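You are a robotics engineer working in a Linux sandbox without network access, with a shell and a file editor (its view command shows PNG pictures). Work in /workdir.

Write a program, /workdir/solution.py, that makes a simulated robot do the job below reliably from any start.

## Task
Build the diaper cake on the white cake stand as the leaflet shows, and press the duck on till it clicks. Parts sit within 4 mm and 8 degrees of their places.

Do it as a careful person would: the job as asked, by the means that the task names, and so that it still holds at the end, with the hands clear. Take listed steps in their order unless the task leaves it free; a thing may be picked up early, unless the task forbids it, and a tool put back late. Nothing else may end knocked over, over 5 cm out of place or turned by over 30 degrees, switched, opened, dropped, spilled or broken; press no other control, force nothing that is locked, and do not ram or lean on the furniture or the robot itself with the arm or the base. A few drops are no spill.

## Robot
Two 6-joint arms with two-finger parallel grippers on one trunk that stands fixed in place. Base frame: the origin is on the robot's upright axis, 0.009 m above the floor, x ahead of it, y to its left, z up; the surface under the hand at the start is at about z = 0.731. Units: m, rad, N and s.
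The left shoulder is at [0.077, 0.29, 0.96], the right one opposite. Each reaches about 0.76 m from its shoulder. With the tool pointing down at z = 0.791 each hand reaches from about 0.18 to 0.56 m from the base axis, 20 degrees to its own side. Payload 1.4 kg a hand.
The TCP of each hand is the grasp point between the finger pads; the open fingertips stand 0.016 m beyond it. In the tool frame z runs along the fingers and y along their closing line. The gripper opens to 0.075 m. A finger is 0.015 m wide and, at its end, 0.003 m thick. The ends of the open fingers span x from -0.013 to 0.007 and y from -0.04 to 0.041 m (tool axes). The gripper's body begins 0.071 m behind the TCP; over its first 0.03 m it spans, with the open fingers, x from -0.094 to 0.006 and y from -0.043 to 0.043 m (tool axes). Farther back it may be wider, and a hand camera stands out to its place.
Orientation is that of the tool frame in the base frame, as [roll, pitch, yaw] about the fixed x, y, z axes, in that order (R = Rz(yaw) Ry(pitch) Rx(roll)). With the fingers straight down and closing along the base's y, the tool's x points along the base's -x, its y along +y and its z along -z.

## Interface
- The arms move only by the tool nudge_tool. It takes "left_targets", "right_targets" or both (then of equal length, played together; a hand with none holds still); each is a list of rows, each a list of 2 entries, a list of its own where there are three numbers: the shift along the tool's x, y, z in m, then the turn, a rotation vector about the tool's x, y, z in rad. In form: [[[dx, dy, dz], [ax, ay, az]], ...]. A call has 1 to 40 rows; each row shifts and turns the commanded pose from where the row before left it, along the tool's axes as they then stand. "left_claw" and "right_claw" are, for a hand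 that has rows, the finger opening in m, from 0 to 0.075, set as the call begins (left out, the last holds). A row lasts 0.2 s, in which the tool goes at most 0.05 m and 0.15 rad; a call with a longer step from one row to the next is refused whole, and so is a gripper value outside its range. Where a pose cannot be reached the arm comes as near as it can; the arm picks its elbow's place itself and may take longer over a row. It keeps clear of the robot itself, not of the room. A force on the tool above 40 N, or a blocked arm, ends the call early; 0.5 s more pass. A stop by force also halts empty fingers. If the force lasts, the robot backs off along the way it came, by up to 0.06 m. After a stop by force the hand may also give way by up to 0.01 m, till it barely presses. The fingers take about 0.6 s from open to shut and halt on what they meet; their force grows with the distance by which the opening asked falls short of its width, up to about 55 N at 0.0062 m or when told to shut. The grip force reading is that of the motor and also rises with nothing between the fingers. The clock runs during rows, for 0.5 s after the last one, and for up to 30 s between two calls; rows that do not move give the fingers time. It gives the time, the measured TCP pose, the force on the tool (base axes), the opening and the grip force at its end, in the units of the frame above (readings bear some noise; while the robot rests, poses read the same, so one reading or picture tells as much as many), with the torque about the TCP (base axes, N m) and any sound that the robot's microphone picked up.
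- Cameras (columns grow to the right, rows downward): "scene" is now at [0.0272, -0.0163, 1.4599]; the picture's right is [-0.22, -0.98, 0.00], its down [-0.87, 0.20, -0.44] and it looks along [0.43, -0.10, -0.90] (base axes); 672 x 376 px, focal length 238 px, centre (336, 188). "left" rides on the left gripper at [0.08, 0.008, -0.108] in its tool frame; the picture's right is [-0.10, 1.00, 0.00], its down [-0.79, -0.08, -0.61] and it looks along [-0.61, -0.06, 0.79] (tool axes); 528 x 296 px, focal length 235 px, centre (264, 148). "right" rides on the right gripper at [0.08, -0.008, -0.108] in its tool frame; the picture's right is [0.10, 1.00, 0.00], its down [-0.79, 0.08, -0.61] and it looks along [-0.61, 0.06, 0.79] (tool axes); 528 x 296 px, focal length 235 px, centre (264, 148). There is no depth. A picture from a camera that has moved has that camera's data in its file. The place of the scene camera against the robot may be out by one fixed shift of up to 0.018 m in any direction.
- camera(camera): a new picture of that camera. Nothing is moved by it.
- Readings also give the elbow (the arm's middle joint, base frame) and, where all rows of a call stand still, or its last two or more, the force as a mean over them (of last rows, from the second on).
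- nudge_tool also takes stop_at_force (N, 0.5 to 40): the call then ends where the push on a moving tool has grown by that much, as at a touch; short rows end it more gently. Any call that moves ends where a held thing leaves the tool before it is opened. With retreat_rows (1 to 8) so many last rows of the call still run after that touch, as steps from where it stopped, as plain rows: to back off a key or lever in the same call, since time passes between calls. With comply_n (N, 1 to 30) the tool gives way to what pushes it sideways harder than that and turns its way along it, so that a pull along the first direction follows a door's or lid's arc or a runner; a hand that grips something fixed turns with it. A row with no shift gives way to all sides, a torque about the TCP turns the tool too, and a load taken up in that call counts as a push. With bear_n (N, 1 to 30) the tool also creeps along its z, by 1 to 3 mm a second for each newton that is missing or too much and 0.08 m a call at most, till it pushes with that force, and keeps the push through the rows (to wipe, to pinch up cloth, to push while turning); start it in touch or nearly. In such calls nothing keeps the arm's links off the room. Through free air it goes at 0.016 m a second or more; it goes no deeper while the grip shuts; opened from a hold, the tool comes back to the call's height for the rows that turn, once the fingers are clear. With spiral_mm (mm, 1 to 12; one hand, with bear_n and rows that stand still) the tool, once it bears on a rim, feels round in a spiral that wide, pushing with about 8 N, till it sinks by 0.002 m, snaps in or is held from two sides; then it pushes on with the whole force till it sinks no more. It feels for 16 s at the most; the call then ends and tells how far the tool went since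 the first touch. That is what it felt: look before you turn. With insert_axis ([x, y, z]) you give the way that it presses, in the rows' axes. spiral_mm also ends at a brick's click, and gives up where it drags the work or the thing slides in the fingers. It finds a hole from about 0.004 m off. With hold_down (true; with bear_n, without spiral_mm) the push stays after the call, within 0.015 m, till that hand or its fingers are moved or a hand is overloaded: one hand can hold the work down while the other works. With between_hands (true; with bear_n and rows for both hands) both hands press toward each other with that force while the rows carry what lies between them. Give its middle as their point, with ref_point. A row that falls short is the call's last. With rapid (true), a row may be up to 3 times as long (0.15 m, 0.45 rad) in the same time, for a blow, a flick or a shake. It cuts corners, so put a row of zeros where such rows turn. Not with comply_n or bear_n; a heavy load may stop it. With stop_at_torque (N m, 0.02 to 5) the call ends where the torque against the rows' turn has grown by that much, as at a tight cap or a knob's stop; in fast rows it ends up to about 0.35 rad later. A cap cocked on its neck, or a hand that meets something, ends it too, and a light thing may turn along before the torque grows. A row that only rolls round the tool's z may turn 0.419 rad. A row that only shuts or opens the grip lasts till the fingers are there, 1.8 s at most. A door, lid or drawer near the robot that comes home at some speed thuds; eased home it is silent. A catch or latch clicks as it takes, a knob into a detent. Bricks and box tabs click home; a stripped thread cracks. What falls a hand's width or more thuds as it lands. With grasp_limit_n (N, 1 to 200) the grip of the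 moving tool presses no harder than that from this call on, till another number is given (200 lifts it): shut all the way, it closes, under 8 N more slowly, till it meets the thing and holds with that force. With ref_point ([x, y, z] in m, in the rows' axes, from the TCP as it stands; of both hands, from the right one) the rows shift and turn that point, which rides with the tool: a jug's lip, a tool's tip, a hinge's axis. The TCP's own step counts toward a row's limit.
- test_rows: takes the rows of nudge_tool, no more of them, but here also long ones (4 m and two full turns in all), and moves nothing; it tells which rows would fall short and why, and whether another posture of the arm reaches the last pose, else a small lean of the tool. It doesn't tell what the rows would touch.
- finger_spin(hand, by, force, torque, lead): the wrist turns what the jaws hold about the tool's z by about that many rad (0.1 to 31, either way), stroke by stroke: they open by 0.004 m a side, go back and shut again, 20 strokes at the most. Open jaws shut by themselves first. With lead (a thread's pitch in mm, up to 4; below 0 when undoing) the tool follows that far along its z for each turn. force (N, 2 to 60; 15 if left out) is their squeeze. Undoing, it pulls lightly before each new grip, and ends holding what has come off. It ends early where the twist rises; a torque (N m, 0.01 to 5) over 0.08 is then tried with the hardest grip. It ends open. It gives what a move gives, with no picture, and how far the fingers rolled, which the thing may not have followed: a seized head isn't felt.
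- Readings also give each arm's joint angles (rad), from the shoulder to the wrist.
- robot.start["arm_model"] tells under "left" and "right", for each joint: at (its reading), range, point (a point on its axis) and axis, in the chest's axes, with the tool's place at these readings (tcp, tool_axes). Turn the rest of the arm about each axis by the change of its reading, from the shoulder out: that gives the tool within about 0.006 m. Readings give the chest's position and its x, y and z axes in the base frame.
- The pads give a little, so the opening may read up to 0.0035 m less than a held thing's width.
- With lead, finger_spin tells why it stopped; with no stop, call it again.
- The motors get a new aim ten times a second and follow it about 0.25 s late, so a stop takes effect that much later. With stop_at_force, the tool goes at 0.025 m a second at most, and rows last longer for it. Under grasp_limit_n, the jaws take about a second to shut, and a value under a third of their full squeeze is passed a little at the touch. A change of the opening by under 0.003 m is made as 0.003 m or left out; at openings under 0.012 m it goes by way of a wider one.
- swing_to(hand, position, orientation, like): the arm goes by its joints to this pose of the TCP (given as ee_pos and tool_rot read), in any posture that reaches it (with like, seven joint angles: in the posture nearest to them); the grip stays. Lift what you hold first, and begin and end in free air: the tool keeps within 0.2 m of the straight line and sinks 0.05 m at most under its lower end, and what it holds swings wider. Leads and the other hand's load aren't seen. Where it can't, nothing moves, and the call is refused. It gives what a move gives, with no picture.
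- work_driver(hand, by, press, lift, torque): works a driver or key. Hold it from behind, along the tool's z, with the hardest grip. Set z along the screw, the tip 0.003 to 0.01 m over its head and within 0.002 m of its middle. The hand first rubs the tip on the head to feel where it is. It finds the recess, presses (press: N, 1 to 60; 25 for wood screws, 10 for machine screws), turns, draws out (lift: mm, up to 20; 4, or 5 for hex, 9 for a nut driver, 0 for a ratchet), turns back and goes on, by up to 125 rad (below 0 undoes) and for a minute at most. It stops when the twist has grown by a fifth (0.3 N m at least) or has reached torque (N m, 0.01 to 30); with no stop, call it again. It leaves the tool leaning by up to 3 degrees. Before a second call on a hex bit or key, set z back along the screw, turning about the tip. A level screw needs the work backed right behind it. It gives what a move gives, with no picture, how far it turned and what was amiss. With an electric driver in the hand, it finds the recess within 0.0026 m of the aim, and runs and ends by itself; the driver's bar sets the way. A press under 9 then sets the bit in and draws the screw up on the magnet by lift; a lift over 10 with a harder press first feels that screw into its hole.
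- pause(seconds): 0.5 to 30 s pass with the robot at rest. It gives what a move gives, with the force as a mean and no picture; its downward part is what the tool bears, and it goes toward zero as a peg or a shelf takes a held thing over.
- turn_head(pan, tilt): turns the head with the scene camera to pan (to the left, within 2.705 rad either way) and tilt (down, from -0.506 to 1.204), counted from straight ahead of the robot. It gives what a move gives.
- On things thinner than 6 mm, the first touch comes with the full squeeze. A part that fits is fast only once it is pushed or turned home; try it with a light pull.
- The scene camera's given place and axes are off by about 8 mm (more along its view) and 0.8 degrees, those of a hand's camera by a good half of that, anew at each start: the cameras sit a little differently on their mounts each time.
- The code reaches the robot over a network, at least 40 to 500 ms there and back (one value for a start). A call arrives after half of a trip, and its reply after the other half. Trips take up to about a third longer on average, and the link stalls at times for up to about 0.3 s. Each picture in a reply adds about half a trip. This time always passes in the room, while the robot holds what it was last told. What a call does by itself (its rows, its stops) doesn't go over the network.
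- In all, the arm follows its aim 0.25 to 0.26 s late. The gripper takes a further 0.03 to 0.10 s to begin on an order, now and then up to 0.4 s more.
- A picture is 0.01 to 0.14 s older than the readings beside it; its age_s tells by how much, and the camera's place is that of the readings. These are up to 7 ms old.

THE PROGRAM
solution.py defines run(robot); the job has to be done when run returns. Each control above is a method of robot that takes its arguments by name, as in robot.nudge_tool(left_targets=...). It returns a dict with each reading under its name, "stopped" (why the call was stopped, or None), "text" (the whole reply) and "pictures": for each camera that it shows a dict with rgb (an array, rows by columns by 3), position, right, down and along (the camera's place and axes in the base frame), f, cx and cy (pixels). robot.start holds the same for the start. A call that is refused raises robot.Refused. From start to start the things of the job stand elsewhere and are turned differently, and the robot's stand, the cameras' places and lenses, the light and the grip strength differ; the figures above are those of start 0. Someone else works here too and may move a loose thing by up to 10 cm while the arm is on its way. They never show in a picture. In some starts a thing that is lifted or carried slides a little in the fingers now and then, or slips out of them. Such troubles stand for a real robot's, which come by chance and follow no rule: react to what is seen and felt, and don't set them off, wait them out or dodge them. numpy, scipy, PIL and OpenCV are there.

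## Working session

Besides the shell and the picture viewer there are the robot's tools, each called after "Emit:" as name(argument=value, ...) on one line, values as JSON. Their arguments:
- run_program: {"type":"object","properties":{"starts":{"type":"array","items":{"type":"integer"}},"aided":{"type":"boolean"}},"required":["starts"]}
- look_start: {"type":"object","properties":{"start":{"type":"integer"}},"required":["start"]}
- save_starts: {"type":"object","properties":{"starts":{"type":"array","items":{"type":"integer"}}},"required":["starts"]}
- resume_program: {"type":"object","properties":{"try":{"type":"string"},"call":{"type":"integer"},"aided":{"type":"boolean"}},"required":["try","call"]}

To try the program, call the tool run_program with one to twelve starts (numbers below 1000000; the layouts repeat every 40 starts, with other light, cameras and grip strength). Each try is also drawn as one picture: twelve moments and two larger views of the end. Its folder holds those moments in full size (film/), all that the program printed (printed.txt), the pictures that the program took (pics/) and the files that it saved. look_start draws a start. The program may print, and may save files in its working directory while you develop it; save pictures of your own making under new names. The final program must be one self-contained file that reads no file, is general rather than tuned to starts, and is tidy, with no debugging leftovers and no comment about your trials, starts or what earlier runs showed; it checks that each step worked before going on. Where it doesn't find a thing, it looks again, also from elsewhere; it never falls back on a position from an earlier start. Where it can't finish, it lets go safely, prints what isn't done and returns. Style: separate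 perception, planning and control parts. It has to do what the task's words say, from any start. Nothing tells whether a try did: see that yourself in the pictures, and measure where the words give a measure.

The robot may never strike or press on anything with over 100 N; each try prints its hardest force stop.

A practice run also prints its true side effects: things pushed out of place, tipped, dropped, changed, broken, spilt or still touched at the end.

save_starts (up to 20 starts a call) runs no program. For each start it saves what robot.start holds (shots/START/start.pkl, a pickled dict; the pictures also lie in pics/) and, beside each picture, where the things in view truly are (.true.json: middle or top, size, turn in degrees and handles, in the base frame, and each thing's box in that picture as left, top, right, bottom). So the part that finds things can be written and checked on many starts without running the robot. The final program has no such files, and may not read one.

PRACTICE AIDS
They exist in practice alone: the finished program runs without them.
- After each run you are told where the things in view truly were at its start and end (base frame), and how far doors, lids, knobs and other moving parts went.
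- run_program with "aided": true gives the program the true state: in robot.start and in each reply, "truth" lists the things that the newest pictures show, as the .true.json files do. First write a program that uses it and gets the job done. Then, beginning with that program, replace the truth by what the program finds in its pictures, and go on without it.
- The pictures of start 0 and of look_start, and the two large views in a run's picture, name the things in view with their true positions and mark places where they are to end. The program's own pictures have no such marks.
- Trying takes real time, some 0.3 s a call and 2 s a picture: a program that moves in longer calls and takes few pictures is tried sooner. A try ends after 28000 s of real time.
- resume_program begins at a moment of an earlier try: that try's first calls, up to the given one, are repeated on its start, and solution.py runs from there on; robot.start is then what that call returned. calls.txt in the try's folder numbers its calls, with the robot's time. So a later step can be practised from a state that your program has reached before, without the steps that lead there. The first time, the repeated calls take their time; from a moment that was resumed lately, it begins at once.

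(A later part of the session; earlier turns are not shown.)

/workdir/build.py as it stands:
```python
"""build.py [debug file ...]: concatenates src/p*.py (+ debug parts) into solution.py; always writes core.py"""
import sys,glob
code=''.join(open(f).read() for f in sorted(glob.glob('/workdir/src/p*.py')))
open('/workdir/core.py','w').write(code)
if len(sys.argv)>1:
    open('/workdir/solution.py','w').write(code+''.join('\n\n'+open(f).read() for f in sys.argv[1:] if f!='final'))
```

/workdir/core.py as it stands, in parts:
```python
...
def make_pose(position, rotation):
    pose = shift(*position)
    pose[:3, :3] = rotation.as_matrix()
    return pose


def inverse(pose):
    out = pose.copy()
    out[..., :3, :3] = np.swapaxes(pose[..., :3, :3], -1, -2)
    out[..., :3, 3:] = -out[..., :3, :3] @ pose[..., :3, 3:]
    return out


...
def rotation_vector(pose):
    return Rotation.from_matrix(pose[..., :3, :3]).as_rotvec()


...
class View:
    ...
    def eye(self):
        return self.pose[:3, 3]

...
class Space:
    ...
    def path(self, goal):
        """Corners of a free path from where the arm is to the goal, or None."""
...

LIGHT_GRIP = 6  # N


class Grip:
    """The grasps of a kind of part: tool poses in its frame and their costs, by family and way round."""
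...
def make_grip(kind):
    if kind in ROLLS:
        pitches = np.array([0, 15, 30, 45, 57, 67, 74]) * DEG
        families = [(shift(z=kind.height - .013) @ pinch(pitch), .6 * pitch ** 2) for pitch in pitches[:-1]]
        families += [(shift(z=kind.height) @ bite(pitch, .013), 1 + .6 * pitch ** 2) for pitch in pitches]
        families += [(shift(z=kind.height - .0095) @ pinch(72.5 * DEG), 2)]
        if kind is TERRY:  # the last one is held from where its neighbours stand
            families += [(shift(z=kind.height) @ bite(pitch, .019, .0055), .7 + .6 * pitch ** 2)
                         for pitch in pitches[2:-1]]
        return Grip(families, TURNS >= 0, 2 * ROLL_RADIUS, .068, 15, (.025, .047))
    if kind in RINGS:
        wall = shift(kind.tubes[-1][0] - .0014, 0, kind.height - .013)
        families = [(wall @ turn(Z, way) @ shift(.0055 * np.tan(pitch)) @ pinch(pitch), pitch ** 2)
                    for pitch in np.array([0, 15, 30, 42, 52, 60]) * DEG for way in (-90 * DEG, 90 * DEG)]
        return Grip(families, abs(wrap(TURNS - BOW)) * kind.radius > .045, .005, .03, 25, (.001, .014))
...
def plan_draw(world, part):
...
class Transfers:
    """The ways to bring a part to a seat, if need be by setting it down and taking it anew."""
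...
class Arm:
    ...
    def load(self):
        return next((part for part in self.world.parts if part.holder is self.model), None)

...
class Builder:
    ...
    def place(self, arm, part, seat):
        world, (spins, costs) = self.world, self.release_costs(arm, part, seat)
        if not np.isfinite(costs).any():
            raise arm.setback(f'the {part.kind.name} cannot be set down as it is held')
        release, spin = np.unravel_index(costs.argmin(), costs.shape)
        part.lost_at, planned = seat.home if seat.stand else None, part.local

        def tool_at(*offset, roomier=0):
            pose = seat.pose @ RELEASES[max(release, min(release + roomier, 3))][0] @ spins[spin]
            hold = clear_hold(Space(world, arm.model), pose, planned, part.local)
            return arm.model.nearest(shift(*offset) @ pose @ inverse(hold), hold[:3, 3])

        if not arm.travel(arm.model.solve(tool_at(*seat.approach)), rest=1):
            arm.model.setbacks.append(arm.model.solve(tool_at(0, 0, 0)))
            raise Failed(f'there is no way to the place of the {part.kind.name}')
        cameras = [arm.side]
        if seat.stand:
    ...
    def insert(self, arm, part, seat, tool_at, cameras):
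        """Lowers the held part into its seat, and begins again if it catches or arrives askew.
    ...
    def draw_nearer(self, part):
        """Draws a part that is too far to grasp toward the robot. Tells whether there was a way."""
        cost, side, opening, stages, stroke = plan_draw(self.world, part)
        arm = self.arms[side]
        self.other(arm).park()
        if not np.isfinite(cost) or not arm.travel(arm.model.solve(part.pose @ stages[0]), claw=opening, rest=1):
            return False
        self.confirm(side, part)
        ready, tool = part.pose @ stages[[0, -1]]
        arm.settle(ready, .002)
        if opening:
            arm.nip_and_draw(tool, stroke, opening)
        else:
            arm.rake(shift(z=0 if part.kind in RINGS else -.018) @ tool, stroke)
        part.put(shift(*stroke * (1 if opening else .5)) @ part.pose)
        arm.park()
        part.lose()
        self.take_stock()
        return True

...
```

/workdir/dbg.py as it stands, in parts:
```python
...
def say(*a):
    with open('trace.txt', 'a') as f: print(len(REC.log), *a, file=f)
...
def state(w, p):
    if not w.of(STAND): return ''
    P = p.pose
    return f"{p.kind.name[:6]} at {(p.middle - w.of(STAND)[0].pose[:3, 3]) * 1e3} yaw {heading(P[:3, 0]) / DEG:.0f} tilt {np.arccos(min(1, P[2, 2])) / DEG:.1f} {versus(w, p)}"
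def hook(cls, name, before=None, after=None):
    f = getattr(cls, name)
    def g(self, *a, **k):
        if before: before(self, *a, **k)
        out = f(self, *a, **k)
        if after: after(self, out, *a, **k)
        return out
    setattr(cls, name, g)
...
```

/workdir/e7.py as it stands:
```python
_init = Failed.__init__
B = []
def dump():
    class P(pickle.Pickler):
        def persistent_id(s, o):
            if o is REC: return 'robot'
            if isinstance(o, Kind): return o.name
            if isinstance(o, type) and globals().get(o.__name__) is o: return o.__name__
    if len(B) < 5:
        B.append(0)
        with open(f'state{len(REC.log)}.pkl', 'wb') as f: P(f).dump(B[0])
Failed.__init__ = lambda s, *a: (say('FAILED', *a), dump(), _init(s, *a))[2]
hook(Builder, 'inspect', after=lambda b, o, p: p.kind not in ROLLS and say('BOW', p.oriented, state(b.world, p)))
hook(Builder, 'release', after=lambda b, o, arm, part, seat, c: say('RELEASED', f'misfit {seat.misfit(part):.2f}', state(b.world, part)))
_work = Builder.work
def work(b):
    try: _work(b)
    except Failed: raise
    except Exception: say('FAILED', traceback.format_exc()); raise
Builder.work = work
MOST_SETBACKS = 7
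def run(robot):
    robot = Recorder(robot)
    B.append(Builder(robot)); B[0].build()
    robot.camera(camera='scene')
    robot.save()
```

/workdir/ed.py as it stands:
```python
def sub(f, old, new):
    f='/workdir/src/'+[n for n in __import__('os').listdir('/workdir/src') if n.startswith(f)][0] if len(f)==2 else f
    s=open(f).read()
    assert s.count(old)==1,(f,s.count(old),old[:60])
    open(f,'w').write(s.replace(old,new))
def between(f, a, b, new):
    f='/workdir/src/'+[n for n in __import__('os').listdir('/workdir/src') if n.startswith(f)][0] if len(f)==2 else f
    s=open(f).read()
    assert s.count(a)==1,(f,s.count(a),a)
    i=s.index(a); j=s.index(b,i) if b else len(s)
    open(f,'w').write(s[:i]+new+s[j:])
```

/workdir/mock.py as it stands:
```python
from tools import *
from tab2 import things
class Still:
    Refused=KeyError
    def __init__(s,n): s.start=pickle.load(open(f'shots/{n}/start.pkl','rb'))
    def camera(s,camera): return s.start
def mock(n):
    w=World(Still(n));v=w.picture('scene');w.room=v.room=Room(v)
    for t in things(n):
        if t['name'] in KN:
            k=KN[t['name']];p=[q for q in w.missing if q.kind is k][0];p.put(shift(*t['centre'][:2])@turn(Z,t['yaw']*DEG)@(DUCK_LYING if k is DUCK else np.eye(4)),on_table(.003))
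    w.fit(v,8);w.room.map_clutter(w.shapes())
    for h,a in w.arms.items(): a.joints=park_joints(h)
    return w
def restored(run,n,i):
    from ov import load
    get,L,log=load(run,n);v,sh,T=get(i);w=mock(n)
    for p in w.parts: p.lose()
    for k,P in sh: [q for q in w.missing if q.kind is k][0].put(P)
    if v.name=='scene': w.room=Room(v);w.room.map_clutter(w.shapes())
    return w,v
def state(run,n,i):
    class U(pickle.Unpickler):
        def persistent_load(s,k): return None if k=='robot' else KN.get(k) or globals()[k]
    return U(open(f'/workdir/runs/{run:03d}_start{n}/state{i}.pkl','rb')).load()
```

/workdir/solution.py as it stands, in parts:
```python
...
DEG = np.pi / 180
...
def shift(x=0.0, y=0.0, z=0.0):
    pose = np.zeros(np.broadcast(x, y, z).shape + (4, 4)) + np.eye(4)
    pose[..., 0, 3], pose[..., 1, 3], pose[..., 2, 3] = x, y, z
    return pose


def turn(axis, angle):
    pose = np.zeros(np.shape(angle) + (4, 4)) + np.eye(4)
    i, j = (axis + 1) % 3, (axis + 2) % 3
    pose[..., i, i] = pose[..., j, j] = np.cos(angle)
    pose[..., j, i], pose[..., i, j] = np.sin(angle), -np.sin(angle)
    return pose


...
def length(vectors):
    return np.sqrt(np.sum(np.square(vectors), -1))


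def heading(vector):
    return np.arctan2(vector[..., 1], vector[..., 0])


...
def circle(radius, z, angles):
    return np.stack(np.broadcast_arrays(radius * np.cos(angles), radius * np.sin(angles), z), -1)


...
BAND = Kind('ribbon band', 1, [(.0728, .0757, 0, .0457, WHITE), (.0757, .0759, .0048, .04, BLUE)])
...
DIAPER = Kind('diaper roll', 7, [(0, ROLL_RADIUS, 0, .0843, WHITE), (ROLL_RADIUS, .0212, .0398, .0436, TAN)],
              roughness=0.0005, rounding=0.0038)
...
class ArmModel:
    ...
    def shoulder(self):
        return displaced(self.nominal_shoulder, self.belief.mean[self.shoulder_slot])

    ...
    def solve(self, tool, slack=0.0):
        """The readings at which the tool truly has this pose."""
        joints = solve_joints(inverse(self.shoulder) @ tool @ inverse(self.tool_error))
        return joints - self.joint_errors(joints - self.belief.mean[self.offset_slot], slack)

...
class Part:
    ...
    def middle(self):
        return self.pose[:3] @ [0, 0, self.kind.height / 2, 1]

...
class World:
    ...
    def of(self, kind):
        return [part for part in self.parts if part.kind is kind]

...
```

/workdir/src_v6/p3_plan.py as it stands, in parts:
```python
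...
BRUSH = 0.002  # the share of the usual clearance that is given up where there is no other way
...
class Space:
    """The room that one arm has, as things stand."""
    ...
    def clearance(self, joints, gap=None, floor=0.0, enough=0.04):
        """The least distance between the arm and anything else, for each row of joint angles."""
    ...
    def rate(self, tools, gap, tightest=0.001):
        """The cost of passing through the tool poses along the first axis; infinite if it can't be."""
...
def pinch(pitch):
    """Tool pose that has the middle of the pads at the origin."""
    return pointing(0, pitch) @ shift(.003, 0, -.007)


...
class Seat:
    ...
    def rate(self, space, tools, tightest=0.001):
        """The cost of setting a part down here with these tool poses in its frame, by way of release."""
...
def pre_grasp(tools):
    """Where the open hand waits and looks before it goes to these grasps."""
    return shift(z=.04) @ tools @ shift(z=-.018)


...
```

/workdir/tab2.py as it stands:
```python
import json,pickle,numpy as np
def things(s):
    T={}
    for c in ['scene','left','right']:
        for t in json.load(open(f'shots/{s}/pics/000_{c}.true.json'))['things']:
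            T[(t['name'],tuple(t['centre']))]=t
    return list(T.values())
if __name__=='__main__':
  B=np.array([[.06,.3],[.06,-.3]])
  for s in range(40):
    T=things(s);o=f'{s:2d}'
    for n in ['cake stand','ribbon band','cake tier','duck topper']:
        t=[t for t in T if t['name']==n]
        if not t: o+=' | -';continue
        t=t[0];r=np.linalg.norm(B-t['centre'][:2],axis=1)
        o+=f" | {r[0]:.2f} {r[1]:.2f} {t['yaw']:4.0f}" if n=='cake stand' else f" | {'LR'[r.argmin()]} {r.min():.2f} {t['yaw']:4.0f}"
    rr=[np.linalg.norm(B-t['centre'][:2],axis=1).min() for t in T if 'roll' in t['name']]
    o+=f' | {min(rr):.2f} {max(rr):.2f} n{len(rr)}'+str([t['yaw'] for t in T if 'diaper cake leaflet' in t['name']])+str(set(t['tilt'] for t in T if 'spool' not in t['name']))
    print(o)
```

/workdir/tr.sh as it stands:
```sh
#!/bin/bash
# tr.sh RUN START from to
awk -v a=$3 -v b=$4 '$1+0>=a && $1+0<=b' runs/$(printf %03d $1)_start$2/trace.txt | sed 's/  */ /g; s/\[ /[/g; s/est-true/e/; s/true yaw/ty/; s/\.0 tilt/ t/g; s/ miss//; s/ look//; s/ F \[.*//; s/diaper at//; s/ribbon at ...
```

```bash
cd /workdir && cat > t_fr2.py <<'EOF'
from mock import *
w=mock(1021)
p=max(w.of(DIAPER),key=lambda p:p.middle[0]);m=w.arms['left']
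others=[q for q in w.parts if q.kind in (DIAPER,BAND)]
away=p.middle-m.shoulder[:3,3];print('needed',length(away[:2]),'shoulder',m.shoulder[:3,3]);h=heading(away)
d=np.arange(.70,.80,.001);base=shift(*(m.shoulder[:3,3]*[1,1,0]+circle(d,0,h)).T)@turn(Z,h)
z0=w.belief.mean[m.shoulder_slot[2]]
for dz in (-.012,0,.012):
  w.belief.mean[m.shoulder_slot[2]]=z0+dz
  print('dz',dz)
  for depth in (.013,.0095,.007,.005):
    row=[]
    for pitch in (67,70,72.5,74,75.5,77,79):
        t=base@shift(z=DIAPER.height-depth)@pinch(pitch*DEG)
        r=[]
        for br in (0,BRUSH):
            sp=Space(w,m,others,brush=br);c=sp.rate(np.array([pre_grasp(t),t]),.068,.0015)
            r.append(int(d[np.isfinite(c)].max()*1e3) if np.isfinite(c).any() else 0)
        row.append(f'{pitch}:{r} {sp.clearance(m.solve(t[:1]),.068)[0]*1e3:.0f}')
    print('  ',depth,*row)
print(m.solve(base[[30,40,50,60]]@shift(z=DIAPER.height-.0095)@pinch(72.5*DEG)).round(2))
EOF
python t_fr2.py; sed -n 355,400p solution.py; grep -n "def resting" -A12 src/p3_plan.py; grep -n "PICK.*\[78[0-9]\|PICK.*\[77[0-9]" runs/0{19,20}_start21/trace.txt runs/024_start61/trace.txt runs/025_start101/trace.txt
```

```text
needed 0.749286796328827 shoulder [0.06 0.3  0.22]
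dz -0.012
   0.013 67:[745, 747] 18 70:[751, 753] 10 72.5:[756, 758] 4 74:[0, 0] 0 75.5:[0, 0] -4 77:[0, 0] -7 79:[0, 0] -12
   0.0095 67:[745, 747] 22 70:[751, 754] 14 72.5:[756, 758] 8 74:[759, 761] 4 75.5:[0, 0] -0 77:[0, 0] -4 79:[0, 0] -9
   0.007 67:[745, 747] 24 70:[751, 754] 16 72.5:[756, 758] 10 74:[759, 761] 6 75.5:[761, 763] 2 77:[0, 0] -1 79:[0, 0] -6
   0.005 67:[745, 747] 26 70:[752, 754] 18 72.5:[756, 759] 12 74:[759, 761] 8 75.5:[761, 764] 4 77:[0, 0] 1 79:[0, 0] -4
dz 0
   0.013 67:[745, 747] 18 70:[751, 753] 10 72.5:[755, 757] 4 74:[0, 0] 0 75.5:[0, 0] -4 77:[0, 0] -7 79:[0, 0] -12
   0.0095 67:[745, 747] 22 70:[751, 753] 14 72.5:[755, 758] 8 74:[758, 760] 4 75.5:[0, 0] -0 77:[0, 0] -4 79:[0, 0] -9
   0.007 67:[745, 747] 24 70:[751, 753] 16 72.5:[756, 758] 10 74:[758, 760] 6 75.5:[760, 762] 2 77:[0, 0] -1 79:[0, 0] -6
   0.005 67:[745, 747] 26 70:[751, 753] 18 72.5:[756, 758] 12 74:[758, 760] 8 75.5:[761, 763] 4 77:[0, 0] 1 79:[0, 0] -4
dz 0.012
   0.013 67:[744, 746] 18 70:[750, 752] 10 72.5:[754, 756] 4 74:[0, 0] 0 75.5:[0, 0] -4 77:[0, 0] -7 79:[0, 0] -12
   0.0095 67:[744, 746] 22 70:[750, 752] 14 72.5:[754, 757] 8 74:[757, 759] 4 75.5:[0, 0] -0 77:[0, 0] -4 79:[0, 0] -9
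   0.007 67:[744, 746] 24 70:[750, 752] 16 72.5:[755, 757] 10 74:[757, 759] 6 75.5:[759, 761] 2 77:[0, 0] -1 79:[0, 0] -6
   0.005 67:[744, 746] 26 70:[750, 753] 18 72.5:[755, 757] 12 74:[757, 759] 8 75.5:[759, 761] 4 77:[0, 0] 1 79:[0, 0] -4
[[-0.25  1.35  0.89 -0.37 -0.   -0.  ]
 [-0.25  1.41  0.76 -0.3  -0.   -0.  ]
 [-0.25  1.5   0.58 -0.2  -0.   -0.  ]
 [-0.25  1.66  0.24 -0.03 -0.   -0.  ]]
        return axes[..., Y] * arm[..., X] - axes[..., X] * arm[..., Y]

    def loosen(self, spread):
        self.belief.loosen([self.offset_slot], spread)

    def joint_errors(self, joints, slack):
        mean = self.belief.mean
        return mean[self.offset_slot] + mean[self.slack_slot] * slack + mean[self.sag_slot] * self.levers(joints)

    def frames(self, joints, slack=0.0):
        frames = self.shoulder @ link_frames(joints + self.joint_errors(joints, slack))
        frames[..., 6, :, :] = frames[..., 6, :, :] @ self.tool_error
        return frames

    def solve(self, tool, slack=0.0):
        """The readings at which the tool truly has this pose."""
        joints = solve_joints(inverse(self.shoulder) @ tool @ inverse(self.tool_error))
        return joints - self.joint_errors(joints - self.belief.mean[self.offset_slot], slack)

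    def nearest(self, tool, point):
        """This pose or, if a joint's limit forbids it, the least tilted one with the point in the same place."""
        joints, low, high = self.solve(tool), JOINT_LOW + .012, JOINT_HIGH - .012
        if (joints >= low).all() and (joints <= high).all():
            return tool

        def misfit(angles):
            pose = self.frames(angles)[6]
            return np.r_[1000 * (pose - tool)[:3] @ np.r_[point, 1], 10 * rotation_vector(inverse(tool) @ pose)]

        return self.frames(least_squares(misfit, joints.clip(low + .001, high - .001), bounds=(low, high)).x)[6]

    def effect(self):
        frames = self.frames(self.joints, self.slack)
        motion = (self.belief.effect(self.shoulder_slot, frames[0, :3, 3])
                  + self.belief.effect(self.tool_slot, frames[6, :3, 3], frames[6, :3, :3]))
        axes = frames[range(6), :3, JOINT_AXES]
        per_joint = np.c_[np.cross(frames[:6, :3, 3], axes), axes].T
        motion[:, self.offset_slot] = per_joint
        motion[:, self.slack_slot] = per_joint * self.slack
        motion[:, self.sag_slot] = per_joint * self.levers(self.joints)
        return motion

    def pieces(self, joints=None):
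        """Hand and links as groups of balls in the world."""
        frames = self.frames(self.joints, self.slack) if joints is None else self.frames(joints)
        groups = [(6, balls) for balls in hand_pieces(self.gap)] + list(LINK_BALLS.items())
260:def resting(part):
261-    """How a part is set down on the table."""
262-    stands = abs(part.local[Y, Y]) > .9 if part.holder else part.pose[Z, Z] > .9 and not part.seat
263-    if stands or part.kind is not DUCK:
264-        return np.eye(4)
265-    left_side_up = (-part.local[Z, Y] if part.holder else part.pose[Z, Y]) > -.2
266-    return DUCK_LYING if left_side_up else mirrored(DUCK_LYING)
267-
268-
269-GRIPS = {kind: make_grip(kind) for kind in KINDS if kind is not STAND}
270-SET_DOWN_COST, HOPELESS = 6, 100
271-ALLOWED_SHIFT, ALLOWED_TURN = 0.004, 8 * DEG
272-DUCK_SEAT = 0.2002  # where the duck rests on the peg; it clicks home a millimetre lower
```

```bash
cd /workdir && python - <<'EOF'
import sys; sys.path.insert(0,'/workdir')
from ed import *
sub('p3', """        families += [(shift(z=kind.height - .0095) @ pinch(72.5 * DEG), 2)]
""", """        families += [(shift(z=kind.height - depth) @ pinch(pitch * DEG) @ shift(z=-short), cost)
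                     for pitch, depth, short, cost in FAR_PINCHES]
""")
sub('p3', """LIGHT_GRIP = 6  # N
""", """LIGHT_GRIP = 6  # N
# At the end of the arm's reach a roll is held by the fingertips: pitch, depth, reach saved and cost.
FAR_PINCHES = ((72.5, .0095, 0, 2), (73.5, .009, .004, 5), (74.5, .008, .008, 12))
""")
sub('p5', """        cost, side, opening, stages, stroke = plan_draw(self.world, part)
""", """        cost, side, opening, stages, stroke = plan_draw(self.world, part)
""")
sub('p5', """        part.lost_at, planned = seat.home if seat.stand else None, part.local
""", """        part.lost_at, planned = seat.home if seat.stand else None, part.local
        if part.kind is BAND:  # on any way it may catch on the dowel
            part.lost_at = self.seats[BAND][0]
""")
EOF
cat > e12.py <<'EOF'
def _far(b, parts, seats):
    for p in parts:
        m = b.world.arms['left']; d = length((p.middle - m.shoulder[:3, 3])[:2])
        if p.kind is DIAPER and p.middle[0] > .74: say('FAR', round(d * 1e3), state(b.world, p), Transfers(b.world, p, brush=BRUSH).take.min((0, 2))[-4:])
hook(Builder, 'move', before=_far)
EOF
python build.py dbg.py e7.py e12.py
```

```text
(no output)
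```

Emit:
run_program(starts=[1021,1061,1101,1019], aided=true)

```text
start 1021: the program ran to its end; ended at 1298 s after 743 calls; force stops 0; side effects: none; picture: runs/049_start1021/film.png
truly, at the start (base frame, m): cake stand middle [0.5, -0.141, 0.848], turned -119.0 degrees; ribbon band middle [0.648, 0.012, 0.766], turned -36.0 degrees; cake tier middle [0.5, -0.413, 0.765], turned 14.0 degrees; diaper roll middle [0.281, -0.197, 0.785], turned 169.0 degrees; diaper roll middle [0.388, 0.033, 0.785], turned 42.0 degrees; diaper roll middle [0.587, 0.17, 0.785], turned 77.0 degrees; diaper roll middle [0.611, 0.251, 0.785], turned -55.0 degrees; diaper roll middle [0.524, 0.052, 0.785], turned -73.0 degrees; diaper roll middle [0.786, 0.116, 0.785], turned -132.0 degrees; diaper roll middle [0.486, 0.149, 0.785], turned 74.0 degrees; terry roll middle [0.353, -0.232, 0.785], turned -99.0 degrees; terry roll middle [0.24, -0.412, 0.785], turned -128.0 degrees; terry roll middle [0.312, -0.31, 0.785], turned 11.0 degrees; terry roll middle [0.202, -0.337, 0.785], turned 140.0 degrees; duck topper middle [0.405, -0.534, 0.759], turned 110.0 degrees
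truly, at the end (base frame, m): cake stand middle [0.496, -0.143, 0.848], turned -120.0 degrees; ribbon band middle [0.498, -0.144, 0.782], turned 79.0 degrees; cake tier middle [0.496, -0.143, 0.871], turned 78.0 degrees; diaper roll middle [0.446, -0.136, 0.806], turned -91.0 degrees; diaper roll middle [0.514, -0.098, 0.806], turned 37.0 degrees; diaper roll middle [0.472, -0.099, 0.806], turned -172.0 degrees; diaper roll middle [0.457, -0.177, 0.806], turned 26.0 degrees; terry roll middle [0.521, -0.127, 0.895], turned -88.0 degrees; terry roll middle [0.513, -0.169, 0.895], turned 49.0 degrees; terry roll middle [0.477, -0.118, 0.895], turned 23.0 degrees; terry roll middle [0.471, -0.161, 0.895], turned 147.0 degrees; duck topper middle [0.496, -0.142, 0.975], turned 76.0 degrees
Setback: the fingers did not get round the ribbon band
The cake is built and the duck has clicked.

start 1061: the program ran to its end; ended at 648 s after 376 calls; force stops 0; side effects: none; picture: runs/049_start1061/film.png
truly, at the start (base frame, m): cake stand middle [0.574, -0.078, 0.846], turned -74.0 degrees; ribbon band middle [0.571, 0.134, 0.764], turned 9.0 degrees; cake tier middle [0.767, -0.27, 0.763], turned 59.0 degrees; diaper roll middle [0.459, -0.273, 0.783], turned -146.0 degrees; diaper roll middle [0.372, -0.034, 0.783], turned 87.0 degrees; diaper roll middle [0.415, 0.203, 0.783], turned 122.0 degrees; diaper roll middle [0.375, 0.278, 0.783], turned -10.0 degrees; diaper roll middle [0.454, 0.075, 0.783], turned -28.0 degrees; diaper roll middle [0.595, 0.306, 0.783], turned -87.0 degrees; diaper roll middle [0.359, 0.117, 0.783], turned 119.0 degrees; terry roll middle [0.535, -0.247, 0.783], turned -54.0 degrees; terry roll middle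 [0.582, -0.454, 0.783], turned -83.0 degrees; terry roll middle [0.561, -0.331, 0.783], turned 56.0 degrees; terry roll middle [0.502, -0.428, 0.783], turned -175.0 degrees; duck topper middle [0.785, -0.423, 0.758], turned 155.0 degrees; wide purple spool middle [0.332, 0.55, 0.775], turned 12.0 degrees
truly, at the end (base frame, m): cake stand middle [0.574, -0.078, 0.846], turned -74.0 degrees; ribbon band middle [0.577, -0.08, 0.78], turned 47.0 degrees; cake tier middle [0.767, -0.27, 0.763], turned 59.0 degrees; diaper roll middle [0.424, -0.184, 0.762], turned 155.0 degrees; diaper roll middle [0.549, -0.121, 0.804], turned 69.0 degrees; diaper roll middle [0.593, -0.124, 0.804], turned 101.0 degrees; diaper roll middle [0.577, -0.027, 0.804], turned 4.0 degrees; diaper roll middle [0.526, -0.085, 0.804], turned -34.0 degrees; diaper roll middle [0.614, -0.05, 0.804], turned -139.0 degrees; diaper roll middle [0.621, -0.092, 0.804], turned 150.0 degrees; terry roll middle [0.404, 0.022, 0.784], turned -20.0 degrees; terry roll middle [0.582, -0.454, 0.783], turned -83.0 degrees; terry roll middle [0.382, 0.132, 0.784], turned 106.0 degrees; terry roll middle [0.502, -0.428, 0.783], turned -175.0 degrees; duck topper middle [0.785, -0.423, 0.758], turned 155.0 degrees; wide purple spool middle [0.332, 0.55, 0.775], turned 12.0 degrees
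Setback: the diaper roll has slipped out of the fingers
Setback: no hand can bring the diaper roll to its place
Setback: no hand can bring the diaper roll to its place
Setback: no hand can bring the diaper roll to its place
Setback: no hand can bring the diaper roll to its place
Setback: no hand can bring the diaper roll to its place
Setback: no hand can bring the diaper roll to its place
Not done: diaper roll: 1 of 7 not in place; cake tier: 1 of 1 not in place; terry roll: 4 of 4 not in place; duck topper: 1 of 1 not in place; the duck has not clicked

start 1101: the program ran to its end; ended at 1419 s after 712 calls; force stops 0; side effects: none; picture: runs/049_start1101/film.png
truly, at the start (base frame, m): cake stand middle [0.574, -0.078, 0.854], turned -74.0 degrees; ribbon band middle [0.571, 0.134, 0.772], turned 9.0 degrees; cake tier middle [0.767, -0.27, 0.771], turned 59.0 degrees; diaper roll middle [0.459, -0.273, 0.792], turned -146.0 degrees; diaper roll middle [0.372, -0.034, 0.792], turned 87.0 degrees; diaper roll middle [0.415, 0.203, 0.792], turned 122.0 degrees; diaper roll middle [0.375, 0.278, 0.792], turned -10.0 degrees; diaper roll middle [0.454, 0.075, 0.792], turned -28.0 degrees; diaper roll middle [0.595, 0.306, 0.792], turned -87.0 degrees; diaper roll middle [0.359, 0.117, 0.792], turned 119.0 degrees; terry roll middle [0.535, -0.247, 0.792], turned -54.0 degrees; terry roll middle [0.582, -0.454, 0.792], turned -83.0 degrees; terry roll middle [0.561, -0.331, 0.792], turned 56.0 degrees; terry roll middle [0.502, -0.428, 0.792], turned -175.0 degrees; duck topper middle [0.785, -0.423, 0.766], turned 155.0 degrees
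truly, at the end (base frame, m): cake stand middle [0.574, -0.08, 0.854], turned -74.0 degrees; ribbon band middle [0.576, -0.082, 0.788], turned 47.0 degrees; cake tier middle [0.575, -0.08, 0.877], turned 48.0 degrees; diaper roll middle [0.537, -0.046, 0.813], turned -117.0 degrees; diaper roll middle [0.549, -0.123, 0.813], turned 73.0 degrees; diaper roll middle [0.577, -0.031, 0.813], turned 4.0 degrees; diaper roll middle [0.524, -0.09, 0.813], turned -31.0 degrees; diaper roll middle [0.615, -0.053, 0.813], turned -145.0 degrees; terry roll middle [0.535, -0.247, 0.792], turned -54.0 degrees; terry roll middle [0.582, -0.454, 0.792], turned -83.0 degrees; terry roll middle [0.561, -0.331, 0.792], turned 56.0 degrees; terry roll middle [0.491, 0.128, 0.792], turned -154.0 degrees; duck topper middle [0.785, -0.423, 0.766], turned 155.0 degrees; wide purple spool middle [0.332, 0.55, 0.784], turned 12.0 degrees; wide pink spool middle [0.319, 0.617, 0.784], turned 12.0 degrees; wide teal spool middle [0.305, 0.683, 0.784], turned 12.0 degrees
Setback: the right arm did not get there: out of reach
Setback: the cake tier is not between the fingers
Setback: the fingers did not get round the terry roll
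Setback: the fingers did not get round the terry roll
Setback: the terry roll does not go down into its place
Setback: the fingers did not get round the terry roll
Setback: the fingers did not get round the terry roll
Not done: terry roll: 4 of 4 not in place; duck topper: 1 of 1 not in place; the duck has not clicked

start 1019: the program ran to its end; ended at 1416 s after 729 calls; force stops 0; side effects: none; picture: runs/049_start1019/film.png
truly, at the start (base frame, m): cake stand middle [0.517, -0.23, 0.84], turned -84.0 degrees; ribbon band middle [0.638, -0.008, 0.758], turned -96.0 degrees; cake tier middle [0.726, -0.399, 0.757], turned -179.0 degrees; diaper roll middle [0.507, 0.083, 0.777], turned 152.0 degrees; diaper roll middle [0.503, 0.01, 0.777], turned -12.0 degrees; diaper roll middle [0.449, 0.193, 0.777], turned 123.0 degrees; diaper roll middle [0.434, 0.068, 0.777], turned -40.0 degrees; diaper roll middle [0.525, 0.27, 0.777], turned -17.0 degrees; diaper roll middle [0.552, 0.194, 0.777], turned 157.0 degrees; diaper roll middle [0.639, 0.167, 0.777], turned -7.0 degrees; terry roll middle [0.295, -0.556, 0.777], turned 77.0 degrees; terry roll middle [0.464, -0.485, 0.777], turned 71.0 degrees; terry roll middle [0.319, -0.287, 0.777], turned -160.0 degrees; terry roll middle [0.335, -0.127, 0.777], turned 16.0 degrees; duck topper middle [0.461, -0.598, 0.751], turned 124.0 degrees; wide purple spool middle [0.532, 0.469, 0.769], turned -9.0 degrees
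truly, at the end (base frame, m): cake stand middle [0.517, -0.23, 0.84], turned -84.0 degrees; ribbon band middle [0.519, -0.231, 0.774], turned 52.0 degrees; cake tier middle [0.517, -0.231, 0.863], turned 54.0 degrees; diaper roll middle [0.495, -0.276, 0.798], turned -160.0 degrees; diaper roll middle [0.48, -0.2, 0.798], turned -44.0 degrees; diaper roll middle [0.467, -0.241, 0.798], turned -32.0 degrees; diaper roll middle [0.516, -0.179, 0.798], turned -46.0 degrees; terry roll middle [0.514, -0.2, 0.887], turned 77.0 degrees; terry roll middle [0.487, -0.234, 0.887], turned 169.0 degrees; terry roll middle [0.521, -0.261, 0.887], turned 48.0 degrees; duck topper middle [0.517, -0.23, 0.967], turned 53.0 degrees
The cake is built and the duck has clicked.
```

```bash
cd /workdir && for s in 1021 1061 1101 1019; do echo == $s; ./tr.sh 48 $s 0 2000 | grep -E "FAR|FAILED|PICK.*\[7[5-9]|DRAW"; done; python score.py 48
```

```text
== 1021
== 1061
== 1101
== 1019awk: fatal: cannot open file `runs/048_start1021/trace.txt' for reading: No such file or directory
awk: fatal: cannot open file `runs/048_start1061/trace.txt' for reading: No such file or directory
awk: fatal: cannot open file `runs/048_start1101/trace.txt' for reading: No such file or directory
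awk: fatal: cannot open file `runs/048_start1019/trace.txt' for reading: No such file or directory
```

```bash
cd /workdir && for s in 1021 1061 1101; do echo == $s; ./tr.sh 49 $s 0 2000 | grep -E "FAR|FAILED|PICK.*\[7[5-9]|DRAW"; done; ls runs/049_start1061 runs/049_start1101 | grep state; ./tr.sh 49 1101 0 2000 | grep -E "PICK|PLACE|RELEASED" | tail -22
```

```text
== 1021
57 FAILED the fingers did not get round the ribbon band
133 FAR 762  [295.3 255.4 42.1] yaw 7 tilt 0.0 e [5.3 -3.6 0.1] ty -132 t 0 [inf inf 17.9 21.4]
180 FAR 762  [295. 255. 42.1] yaw 7 tilt 0.0 e [5. -4. 0.1] ty -132 t 0 [inf inf 17.9 21.2]
214 FAR 762  [294.9 255. 42.1] yaw 7 tilt 0.0 e [4.9 -4. 0.1] ty -132 t 0 [inf inf 17.5 21.1]
265 FAR 762  [295.2 254.5 42.1] yaw 7 tilt 0.0 e [5.2 -4.5 0.1] ty -132 t 0 [inf inf 17.4 21. ]
300 FAR 762  [295. 254.7 42.1] yaw 7 tilt 0.0 e [5. -4.3 0.1] ty -132 t 0 [inf inf 16.4 20.2]
379 FAR 762  [295.3 254.8 42.1] yaw 7 tilt 0.0 e [5.3 -4.2 0.1] ty -132 t 0 [inf inf 14. 15.8]
414 FAR 762  [295. 255.1 42.1] yaw 7 tilt 0.0 e [5. -3.9 0.1] ty -132 t 0 [inf inf 13.9 15.7]
414 PICK left diaper roll [793. 104. 42.] pitch 74 q [-0.3 1.5 0.6 -0.1 -0.1 -0. ] t=684 cpu=88
== 1061
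322 FAILED the diaper roll has slipped out of the fingers
369 FAILED no hand can bring the diaper roll to its place
371 FAILED no hand can bring the diaper roll to its place
372 FAILED no hand can bring the diaper roll to its place
373 FAILED no hand can bring the diaper roll to its place
374 FAILED no hand can bring the diaper roll to its place
375 FAILED no hand can bring the diaper roll to its place
== 1101
383 PICK right cake tier [767. -276. 22.] pitch 52 q [0. 1.4 0.5 0.3 0.3 0.2] t=681 cpu=75
411 FAILED the right arm did not get there: out of reach
442 FAILED the cake tier is not between the fingers
527 FAILED the fingers did not get round the terry roll
544 FAILED the fingers did not get round the terry roll
657 FAILED the terry roll does not go down into its place
693 FAILED the fingers did not get round the terry roll
710 FAILED the fingers did not get round the terry roll
state322.pkl
state369.pkl
state371.pkl
state372.pkl
state411.pkl
state442.pkl
state527.pkl
state544.pkl
243 PLACE cake [-49.2 -7.3 21. ] yaw -172
278 RELEASED misfit 0.38  [-49. -5.4 63.2] yaw 8 tilt 0.0 e [0. -0.4 -0.8] ty -32 t 0
278 PICK left diaper roll [381. 276. 42.] pitch 57 q [0.3 0.2 2.6 -0.2 0.8 0.8] t=517 cpu=70
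291 PLACE cake [3.8 49.6 21. ] yaw 86
318 RELEASED misfit 0.21  [3.1 49.4 63.1] yaw 56 tilt 0.0 e [0.1 0.4 -0.9] ty 4 t 0
318 PICK right diaper roll [460. -276. 42.] pitch 57 q [0. 0.2 2.6 -0.7 -0.1 -0.1] t=579 cpu=71
331 PLACE cake [-36.3 33.9 21. ] yaw 137
367 RELEASED misfit 0.31  [-36.9 34.8 63.1] yaw -3 tilt 0.0 e [0.1 0.8 -0.9] ty -117 t 0
383 PICK right cake tier [767. -276. 22.] pitch 52 q [0. 1.4 0.5 0.3 0.3 0.2] t=681 cpu=75
404 PLACE table [420. 150. 0.] yaw 160
421 PICK right cake tier [417. 144. 22.] pitch 52 q [0.7 1.1 1.1 0.2 -0.6 -0.6] t=741 cpu=77
445 PICK right cake tier [460. 145. 22.] pitch 52 q [0.7 1. 1.3 0.4 -0.8 -1. ] t=777 cpu=78
469 PLACE cake [0. 0. 106.] yaw 47
507 RELEASED misfit 0.10  [0.2 -0.3 127.7] yaw 48 tilt 0.0 e [1. 0.1 -0.3] ty 50 t 0
512 PICK right terry roll [561. -335. 42.] pitch 67 q [-0.1 0.6 2.3 -0.9 -0. -0. ] t=905 cpu=81
529 PICK right terry roll [536. -250. 42.] pitch 67 q [0.3 0.6 2.3 -0.9 0.5 0.2] t=927 cpu=83
546 PICK right terry roll [502. -431. 42.] pitch 67 q [-0.5 0.5 2.4 -0.9 -0.5 -0.3] t=949 cpu=85
573 PLACE cake [-1.1 31. 110. ] yaw 92
663 PLACE table [490. 120. 0.] yaw -10
678 RELEASED misfit 1.80  [-81.6 208.1 42.1] yaw -11 tilt 0.0 e [1.4 0.1 -0.9] ty -154 t 0
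679 PICK right terry roll [495. 125. 42.] pitch 57 q [0.9 0.8 1.5 -0.2 0.3 0.2] t=1232 cpu=90
695 PICK right terry roll [581. -458. 42.] pitch 57 q [-0.2 0.7 1.9 -0.4 0.2 0.1] t=1253 cpu=92
```

```bash
cd /workdir && ./tr.sh 49 1101 400 445; ./tr.sh 49 1101 512 528; cat > t_ld.py <<'EOF'
from mock import *
np.set_printoptions(precision=3,suppress=True,linewidth=200)
for i in (411,442,527,544):
    b=state(49,1101,i);a=b.arms['right'];print(i,a.lead[1:],'aim-joints',a.aim-a.model.joints,a.model.joints)
log,looks=pickle.load(open('runs/049_start1101/log.pkl','rb'))
for i in (409,410,411): print(i+1,log[i][1] if len(str(log[i][1]))<600 else '', log[i][2]['text'][:900].replace('\n',' | '))
EOF
python t_ld.py
```

```text
401 settle [-0.5 0.1 1. ]
402 grip (0, 25) 0.0056 26.0
403 glide [-11.3 0.2 -23.9] z 58
404 right all 317 0.83 part 180 0.89  [177.8 -195.2 28. ] yaw 71 tilt 3.1 e [0.6 -0.7 -0. ] ty 61 t 3
404 PLACE table [420. 150. 0.] yaw 160
407 right all 184 0.90 part 184 0.90  [-151.7 234.2 77.1] yaw 160 tilt 2.5 e [1.8 3. 0.1] ty 150 t 3
408 glide [0.6 -0.5 4.7] z 41
408 settle [0.8 -0.5 4.4]
409 glide [-5.4 -5.5 -3.9] z 32
410 glide [-4.5 -4.4 -1.2] z 29
411 !! {'right hand out of reach, approached as far as the arm can': "row 1 (row 1: the arm can't take that pose from this posture; short by 0.0 m and 0.052 rad)"}
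411 FAILED the right arm did not get there: out of reach
413 scene all 651 0.95 part 156 1.00  [-160. 226.2 21.6] yaw 161 tilt 0.0 e [1.5 2.1 -0.4] ty 150 t 0
413 scene all 0 0.00 
415 right all 229 0.98 part 195 0.98  [-159.9 226.3 21.6] yaw 161 tilt 0.0 e [1.6 2.2 -0.4] ty 150 t 0
418 left all 432 0.89 part 214 0.96  [-159.9 226.2 21.6] yaw 161 tilt 0.0 e [1.6 2. -0.4] ty 150 t 0
421 left all 532 0.94 part 220 0.98  [-159.9 226. 21.6] yaw 161 tilt 0.0 e [1.6 1.9 -0.4] ty 150 t 0
421 BOW True  [-159.9 226. 21.6] yaw 150 tilt 0.0 e [1.6 1.9 -0.4] ty 150 t 0
421 PICK right cake tier [417. 144. 22.] pitch 52 q [0.7 1.1 1.1 0.2 -0.6 -0.6] t=741 cpu=77
424 scene all 343 0.93 part 135 1.00  [-160.1 226.2 21.6] yaw 150 tilt 0.0 e [1.4 2.1 -0.4] ty 150 t 0
425 right all 146 0.96 part 146 0.96  [-160.2 225.9 21.6] yaw 150 tilt 0.0 e [1.3 1.8 -0.4] ty 150 t 0
426 glide [-20. 2.6 -17.1] z 60
428 settle [-0.5 2.8 -3.5]
429 glide [-4.6 -0.6 -11.6] z 50
430 glide [4.8 0.2 -4.1] z 40
431 glide [2.7 3.7 -2.2] z 35
432 glide [9.1 4.4 1.7] z 32
440 settle [-0.2 1.4 -3.2]
441 grip (0, 25) 0.0 29.2
442 grip (0.03,) 0.0301 0.1
442 FAILED the cake tier is not between the fingers
445 scene all 650 0.95 part 156 0.99  [-117.1 227.1 21.6] yaw 150 tilt 0.0 e [2.3 1. -0.4] ty 151 t 0
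445 scene all 0 0.00 
445 PICK right cake tier [460. 145. 22.] pitch 52 q [0.7 1. 1.3 0.4 -0.8 -1. ] t=777 cpu=78
512 right all 327 0.94 part 144 0.92  [-0.2 -0.1 127.6] yaw 48 tilt 0.0 e [0.5 -0.7 -0.4] ty 50 t 0
512 BOW True  [-0.2 -0.1 127.6] yaw 50 tilt 0.0 e [0.5 -0.7 -0.4] ty 50 t 0
512 PICK right terry roll [561. -335. 42.] pitch 67 q [-0.1 0.6 2.3 -0.9 -0. -0. ] t=905 cpu=81
514 scene all 464 0.94 part 5 1.00  [-15.2 -252.1 42.1] yaw -32 tilt 0.0 e [-2.2 -1.1 -0.9] ty 56 t 0
515 right all 551 0.94 part 150 0.98  [-14.7 -251.7 42.1] yaw -32 tilt 0.0 e [-1.7 -0.7 -0.9] ty 56 t 0
516 glide [1.7 0.7 -18.3] z 99
524 settle [9.6 -1.4 10.9]
525 glide [13.1 -1.7 23.2] z 89
526 glide [12.6 -0.1 20.4] z 89
527 glide [12.4 -0.8 20.1] z 89
527 FAILED the fingers did not get round the terry roll
411 [[ 0.006  0.021 -0.008  0.01   0.006  0.007]
 [-0.    -0.014  0.021 -0.    -0.004 -0.005]] aim-joints [ 0.006  0.021  0.021  0.01  -0.004  0.007] [ 0.756  0.944  1.486 -0.165 -0.348 -0.326]
442 [[ 0.013  0.035 -0.045  0.045  0.     0.005]
 [-0.011  0.01  -0.045  0.045 -0.014 -0.015]] aim-joints [-0.008  0.034 -0.073  0.095 -0.    -0.002] [ 0.71   1.086  1.174  0.136 -0.627 -0.622]
527 [[ 0.01  -0.045 -0.035  0.045  0.024 -0.005]
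 [ 0.006  0.037 -0.045  0.045  0.004 -0.041]] aim-joints [ 0.01  -0.047 -0.035  0.148  0.023 -0.026] [-0.068  0.529  2.286 -0.96  -0.031 -0.013]
544 [[ 0.008 -0.042 -0.04   0.045  0.024 -0.005]
 [-0.001  0.026 -0.045  0.045  0.003 -0.028]] aim-joints [-0.001 -0.036 -0.04   0.128  0.008 -0.027] [ 0.268  0.497  2.325 -0.886  0.512  0.214]
410 {'right_targets': [[[0.0088889, 0.0051076, -0.0009411], [-0.0159136, 0.0155527, 0.0070693]], [[1.93e-05, -5.79e-05, 0.0007138], [-0.0018802, 0.0020107, 0.0009103]], [[-0.0008977, -0.0004219, 0.0008776], [-0.0006578, -0.0017234, -0.0005247]], [[-0.000896, -0.0004231, 0.0008789], [-0.0006574, -0.0017234, -0.0005267]], [[-0.0008944, -0.0004244, 0.0008802], [-0.0006569, -0.0017235, -0.0005286]], [[-0.0008927, -0.0004256, 0.0008815], [-0.0006564, -0.0017235, -0.0005306]]]} time: 799.7 | left_ee_pos: [0.1799, 0.5119, 1.0546] | left_tool_rot: [3.139, 0.55, -2.084] | left_contact_force: [1.3, 1.2, 1.7] | left_moment: [0.08, -0.02, 0.02] | left_finger_gap: 0.0749 | left_grip_force: 0.1 | left_joint angles: [-1.052, -0.405, 0.0, 1.894, 1.101, 1.576, 0.005] | left_elbow: [0.0178, 0.2272, 1.2031] | right_ee_pos: [0.4599, 0.1393, 0.7844] | right_tool_rot: [-3.084, 0.922, -1.864] | right_contact_force: [-3.8, -4.2, 4.4] | right_moment: [-0.19, 0.06, -0.03] | right_finger_gap: 0.0056 | right_grip_force: 26.5 | right_joint angles: [0.757, 0.946, 0.0, 1.487, -0.164, 1.22, -0.325] | right_elbow: [0.2298, -0.1391, 1.114] | right joints allow a turn about the tool's z of: [2.443, -1.745] | chest position: [0.0002, -0.0001, 0.9598] | chest axes: [[1.0, 0.0, 0.0001], [0.0, 1.0, 0.0], [-0.0001, 0.0, 1.0]] | head pan, tilt: [-0.131, 0.969]
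411 {'grasp_limit_n': 200, 'right_claw': 0.029, 'right_targets': [[[0.0, 0.0, 0.0], [0.0, 0.0, 0.0]]]} time: 801.8 | left_ee_pos: [0.1799, 0.5119, 1.0546] | left_tool_rot: [3.139, 0.55, -2.084] | left_contact_force: [1.4, 0.8, 1.5] | left_mean force: [1.79, 0.81, 1.64] | left_moment: [0.04, 0.02, 0.0] | left_finger_gap: 0.0749 | left_grip_force: 0.1 | left_joint angles: [-1.052, -0.405, 0.0, 1.894, 1.101, 1.576, 0.005] | left_elbow: [0.0178, 0.2272, 1.2031] | right_ee_pos: [0.4618, 0.1384, 0.7857] | right_tool_rot: [-3.077, 0.923, -1.864] | right_contact_force: [0.5, -0.4, 0.7] | right_mean force: [0.2, 0.47, -0.28] | right_moment: [0.01, 0.02, 0.02] | right_finger_gap: 0.0287 | right_grip_force: 0.0 | right_joint angles: [0.756, 0.944, 0.0, 1.487, -0.164, 1.222, -0.326] | right_elbow: [0.2299, -0.1399, 1.1153] | right hand out of reach, approached as far as the arm can: row 1 (row 1: the arm can't take that pose from this posture; short by 0.0 m and 0.052 rad) | right joints allow a turn about the tool's z of: [2.443, -1.745] | 
412  time: 808.5 | left_ee_pos: [0.1799, 0.5119, 1.0546] | left_tool_rot: [3.139, 0.55, -2.084] | left_contact_force: [2.3, 0.7, 1.2] | left_moment: [0.01, -0.05, 0.03] | left_finger_gap: 0.0749 | left_grip_force: 0.1 | left_joint angles: [-1.052, -0.405, 0.0, 1.894, 1.101, 1.576, 0.005] | left_elbow: [0.0178, 0.2272, 1.2031] | right_ee_pos: [0.1709, -0.5171, 1.0266] | right_tool_rot: [3.077, 0.562, 2.058] | right_contact_force: [2.2, -1.1, 1.4] | right_moment: [0.0, -0.03, 0.02] | right_finger_gap: 0.0287 | right_grip_force: 0.2 | right_joint angles: [-1.159, -0.438, 0.0, 2.033, 0.991, 1.466, -0.065] | right_elbow: [0.0233, -0.2158, 1.199] | right joints allow a turn about the tool's z of: [2.269, -2.094] | chest position: [0.0002, -0.0001, 0.9598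] | chest axes: [[1.0, 0.0, 0.0], [0.0, 1.0, 0.0], [0.0, 0.0, 1.0]] | head pan, tilt: [-0.131, 0.969]
```

```bash
cd /workdir && cat > t_oor.py <<'EOF'
from mock import *
import glob
np.set_printoptions(precision=1,suppress=True,linewidth=220)
def T(r,s): return make_pose(r[s+'_ee_pos'],Rotation.from_euler('xyz',r[s+'_tool_rot']))
def rows(kw,s):
    M=np.eye(4)
    for d,r in kw.get(s+'_targets',[]): M=M@make_pose(d,Rotation.from_rotvec(r))
    return M
def diff(A,B):
    D=inverse(B)@A;return f'{(A-B)[:3,3]*1e3} {rotation_vector(D)*1e3}'
tot=0
for f in sorted(glob.glob('runs/0[1-4]*/log.pkl')):
    try: log,looks=pickle.load(open(f,'rb'))
    except Exception as e: continue
    tot+=len(log)
    for i,(name,kw,r) in enumerate(log):
        for k in r:
            if 'out of reach' in k:
                s=k.split()[0];z=np.allclose(rows(kw,s),np.eye(4))
                print(f.split('/')[1],i+1,s,'ZERO' if z else len(kw[s+'_targets']),r[k][-90:])
                if z:
                    p=log[i-1][2]
                    print('    claw',kw.get(s+'_claw'),'F',p[s+'_contact_force'],r[s+'_contact_force'],'M',p[s+'_moment'],r[s+'_moment'],'moved',diff(T(r,s),T(p,s)))
                    M=np.eye(4);c=0
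                    for n2,k2,r2 in log[i+1:i+30]:
                        if s+'_targets' in k2 and c<3:
                            M=M@rows(k2,s);c+=1;print('      implied cmd - meas',diff(T(r2,s)@inverse(M),T(r,s)))
print(tot)
EOF
python t_oor.py | tail -70 | cut -c1-230
```

```text
  File "/workdir/t_oor.py", line 16, in <module>
    for i,(name,kw,r) in enumerate(log):
          ^^^^^^^^^^^
ValueError: too many values to unpack (expected 3)
```

```bash
cd /workdir && sed -i 's/    tot+=len(log)/    if not len(log) or len(log[0])!=3: continue\n    tot+=len(log)/' t_oor.py && python t_oor.py | tail -70 | cut -c1-230
```

```text
  File "/workdir/t_oor.py", line 15, in <module>
    if not len(log) or len(log[0])!=3: continue
                           ~~~^^^
KeyError: 0
```

```bash
cd /workdir && sed -i 's/    if not len(log) or len(log\[0\])!=3: continue/    if isinstance(log,dict): log=looks\n    if not len(log) or len(log[0])!=3: continue/' t_oor.py && python t_oor.py | tail -80 | cut -c1-210
```

```text
017_start0 102 right 5 row 5 (row 5: the arm would meet the robot's body; short by 0.006 m and 0.0 rad)
017_start0 364 left 5 row 3 (row 3: the arm would meet the robot's body; short by 0.006 m and 0.0 rad)
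025_start94 479 left 9 row 4 (row 4: the arm would meet the other arm; short by 0.01 m and 0.0 rad)
025_start94 480 left 10 row 2 (row 2: the arm would meet the other arm; short by 0.003 m and 0.0 rad)
025_start94 481 left 30 row 3 (row 3: the arm would meet the other arm; short by 0.008 m and 0.0 rad)
028_start110 653 right 5 row 1 (row 1: the arm would meet the robot's body; short by 0.004 m and 0.017 rad)
028_start110 661 right 5 row 3 (row 3: the arm would meet the robot's body; short by 0.004 m and 0.0 rad)
028_start110 669 right 4 row 2 (row 2: the arm would meet the robot's body; short by 0.004 m and 0.0 rad)
028_start110 675 right 5 row 5 (row 5: the arm would meet the robot's body; short by 0.006 m and 0.0 rad)
028_start110 682 right 5 row 1 (row 1: the arm would meet the robot's body; short by 0.005 m and 0.0 rad)
028_start110 689 right 5 row 5 (row 5: the arm would meet the robot's body; short by 0.005 m and 0.0 rad)
028_start110 697 right 4 row 1 (row 1: the arm would meet the robot's body; short by 0.006 m and 0.0 rad)
044_start233 83 right ZERO row 1 (row 1: the arm can't take that pose from this posture; short by 0.0 m and 0.07 rad)Traceback (most recent call last):
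  File "/workdir/t_oor.py", line 25, in <module>
    print('    claw',kw.get(s+'_claw'),'F',p[s+'_contact_force'],r[s+'_contact_force'],'M',p[s+'_moment'],r[s+'_moment'],'moved',diff(T(r,s),T(p,s)))
                                           ~^^^^^^^^^^^^^^^^^^^^
KeyError: 'right_contact_force'
```

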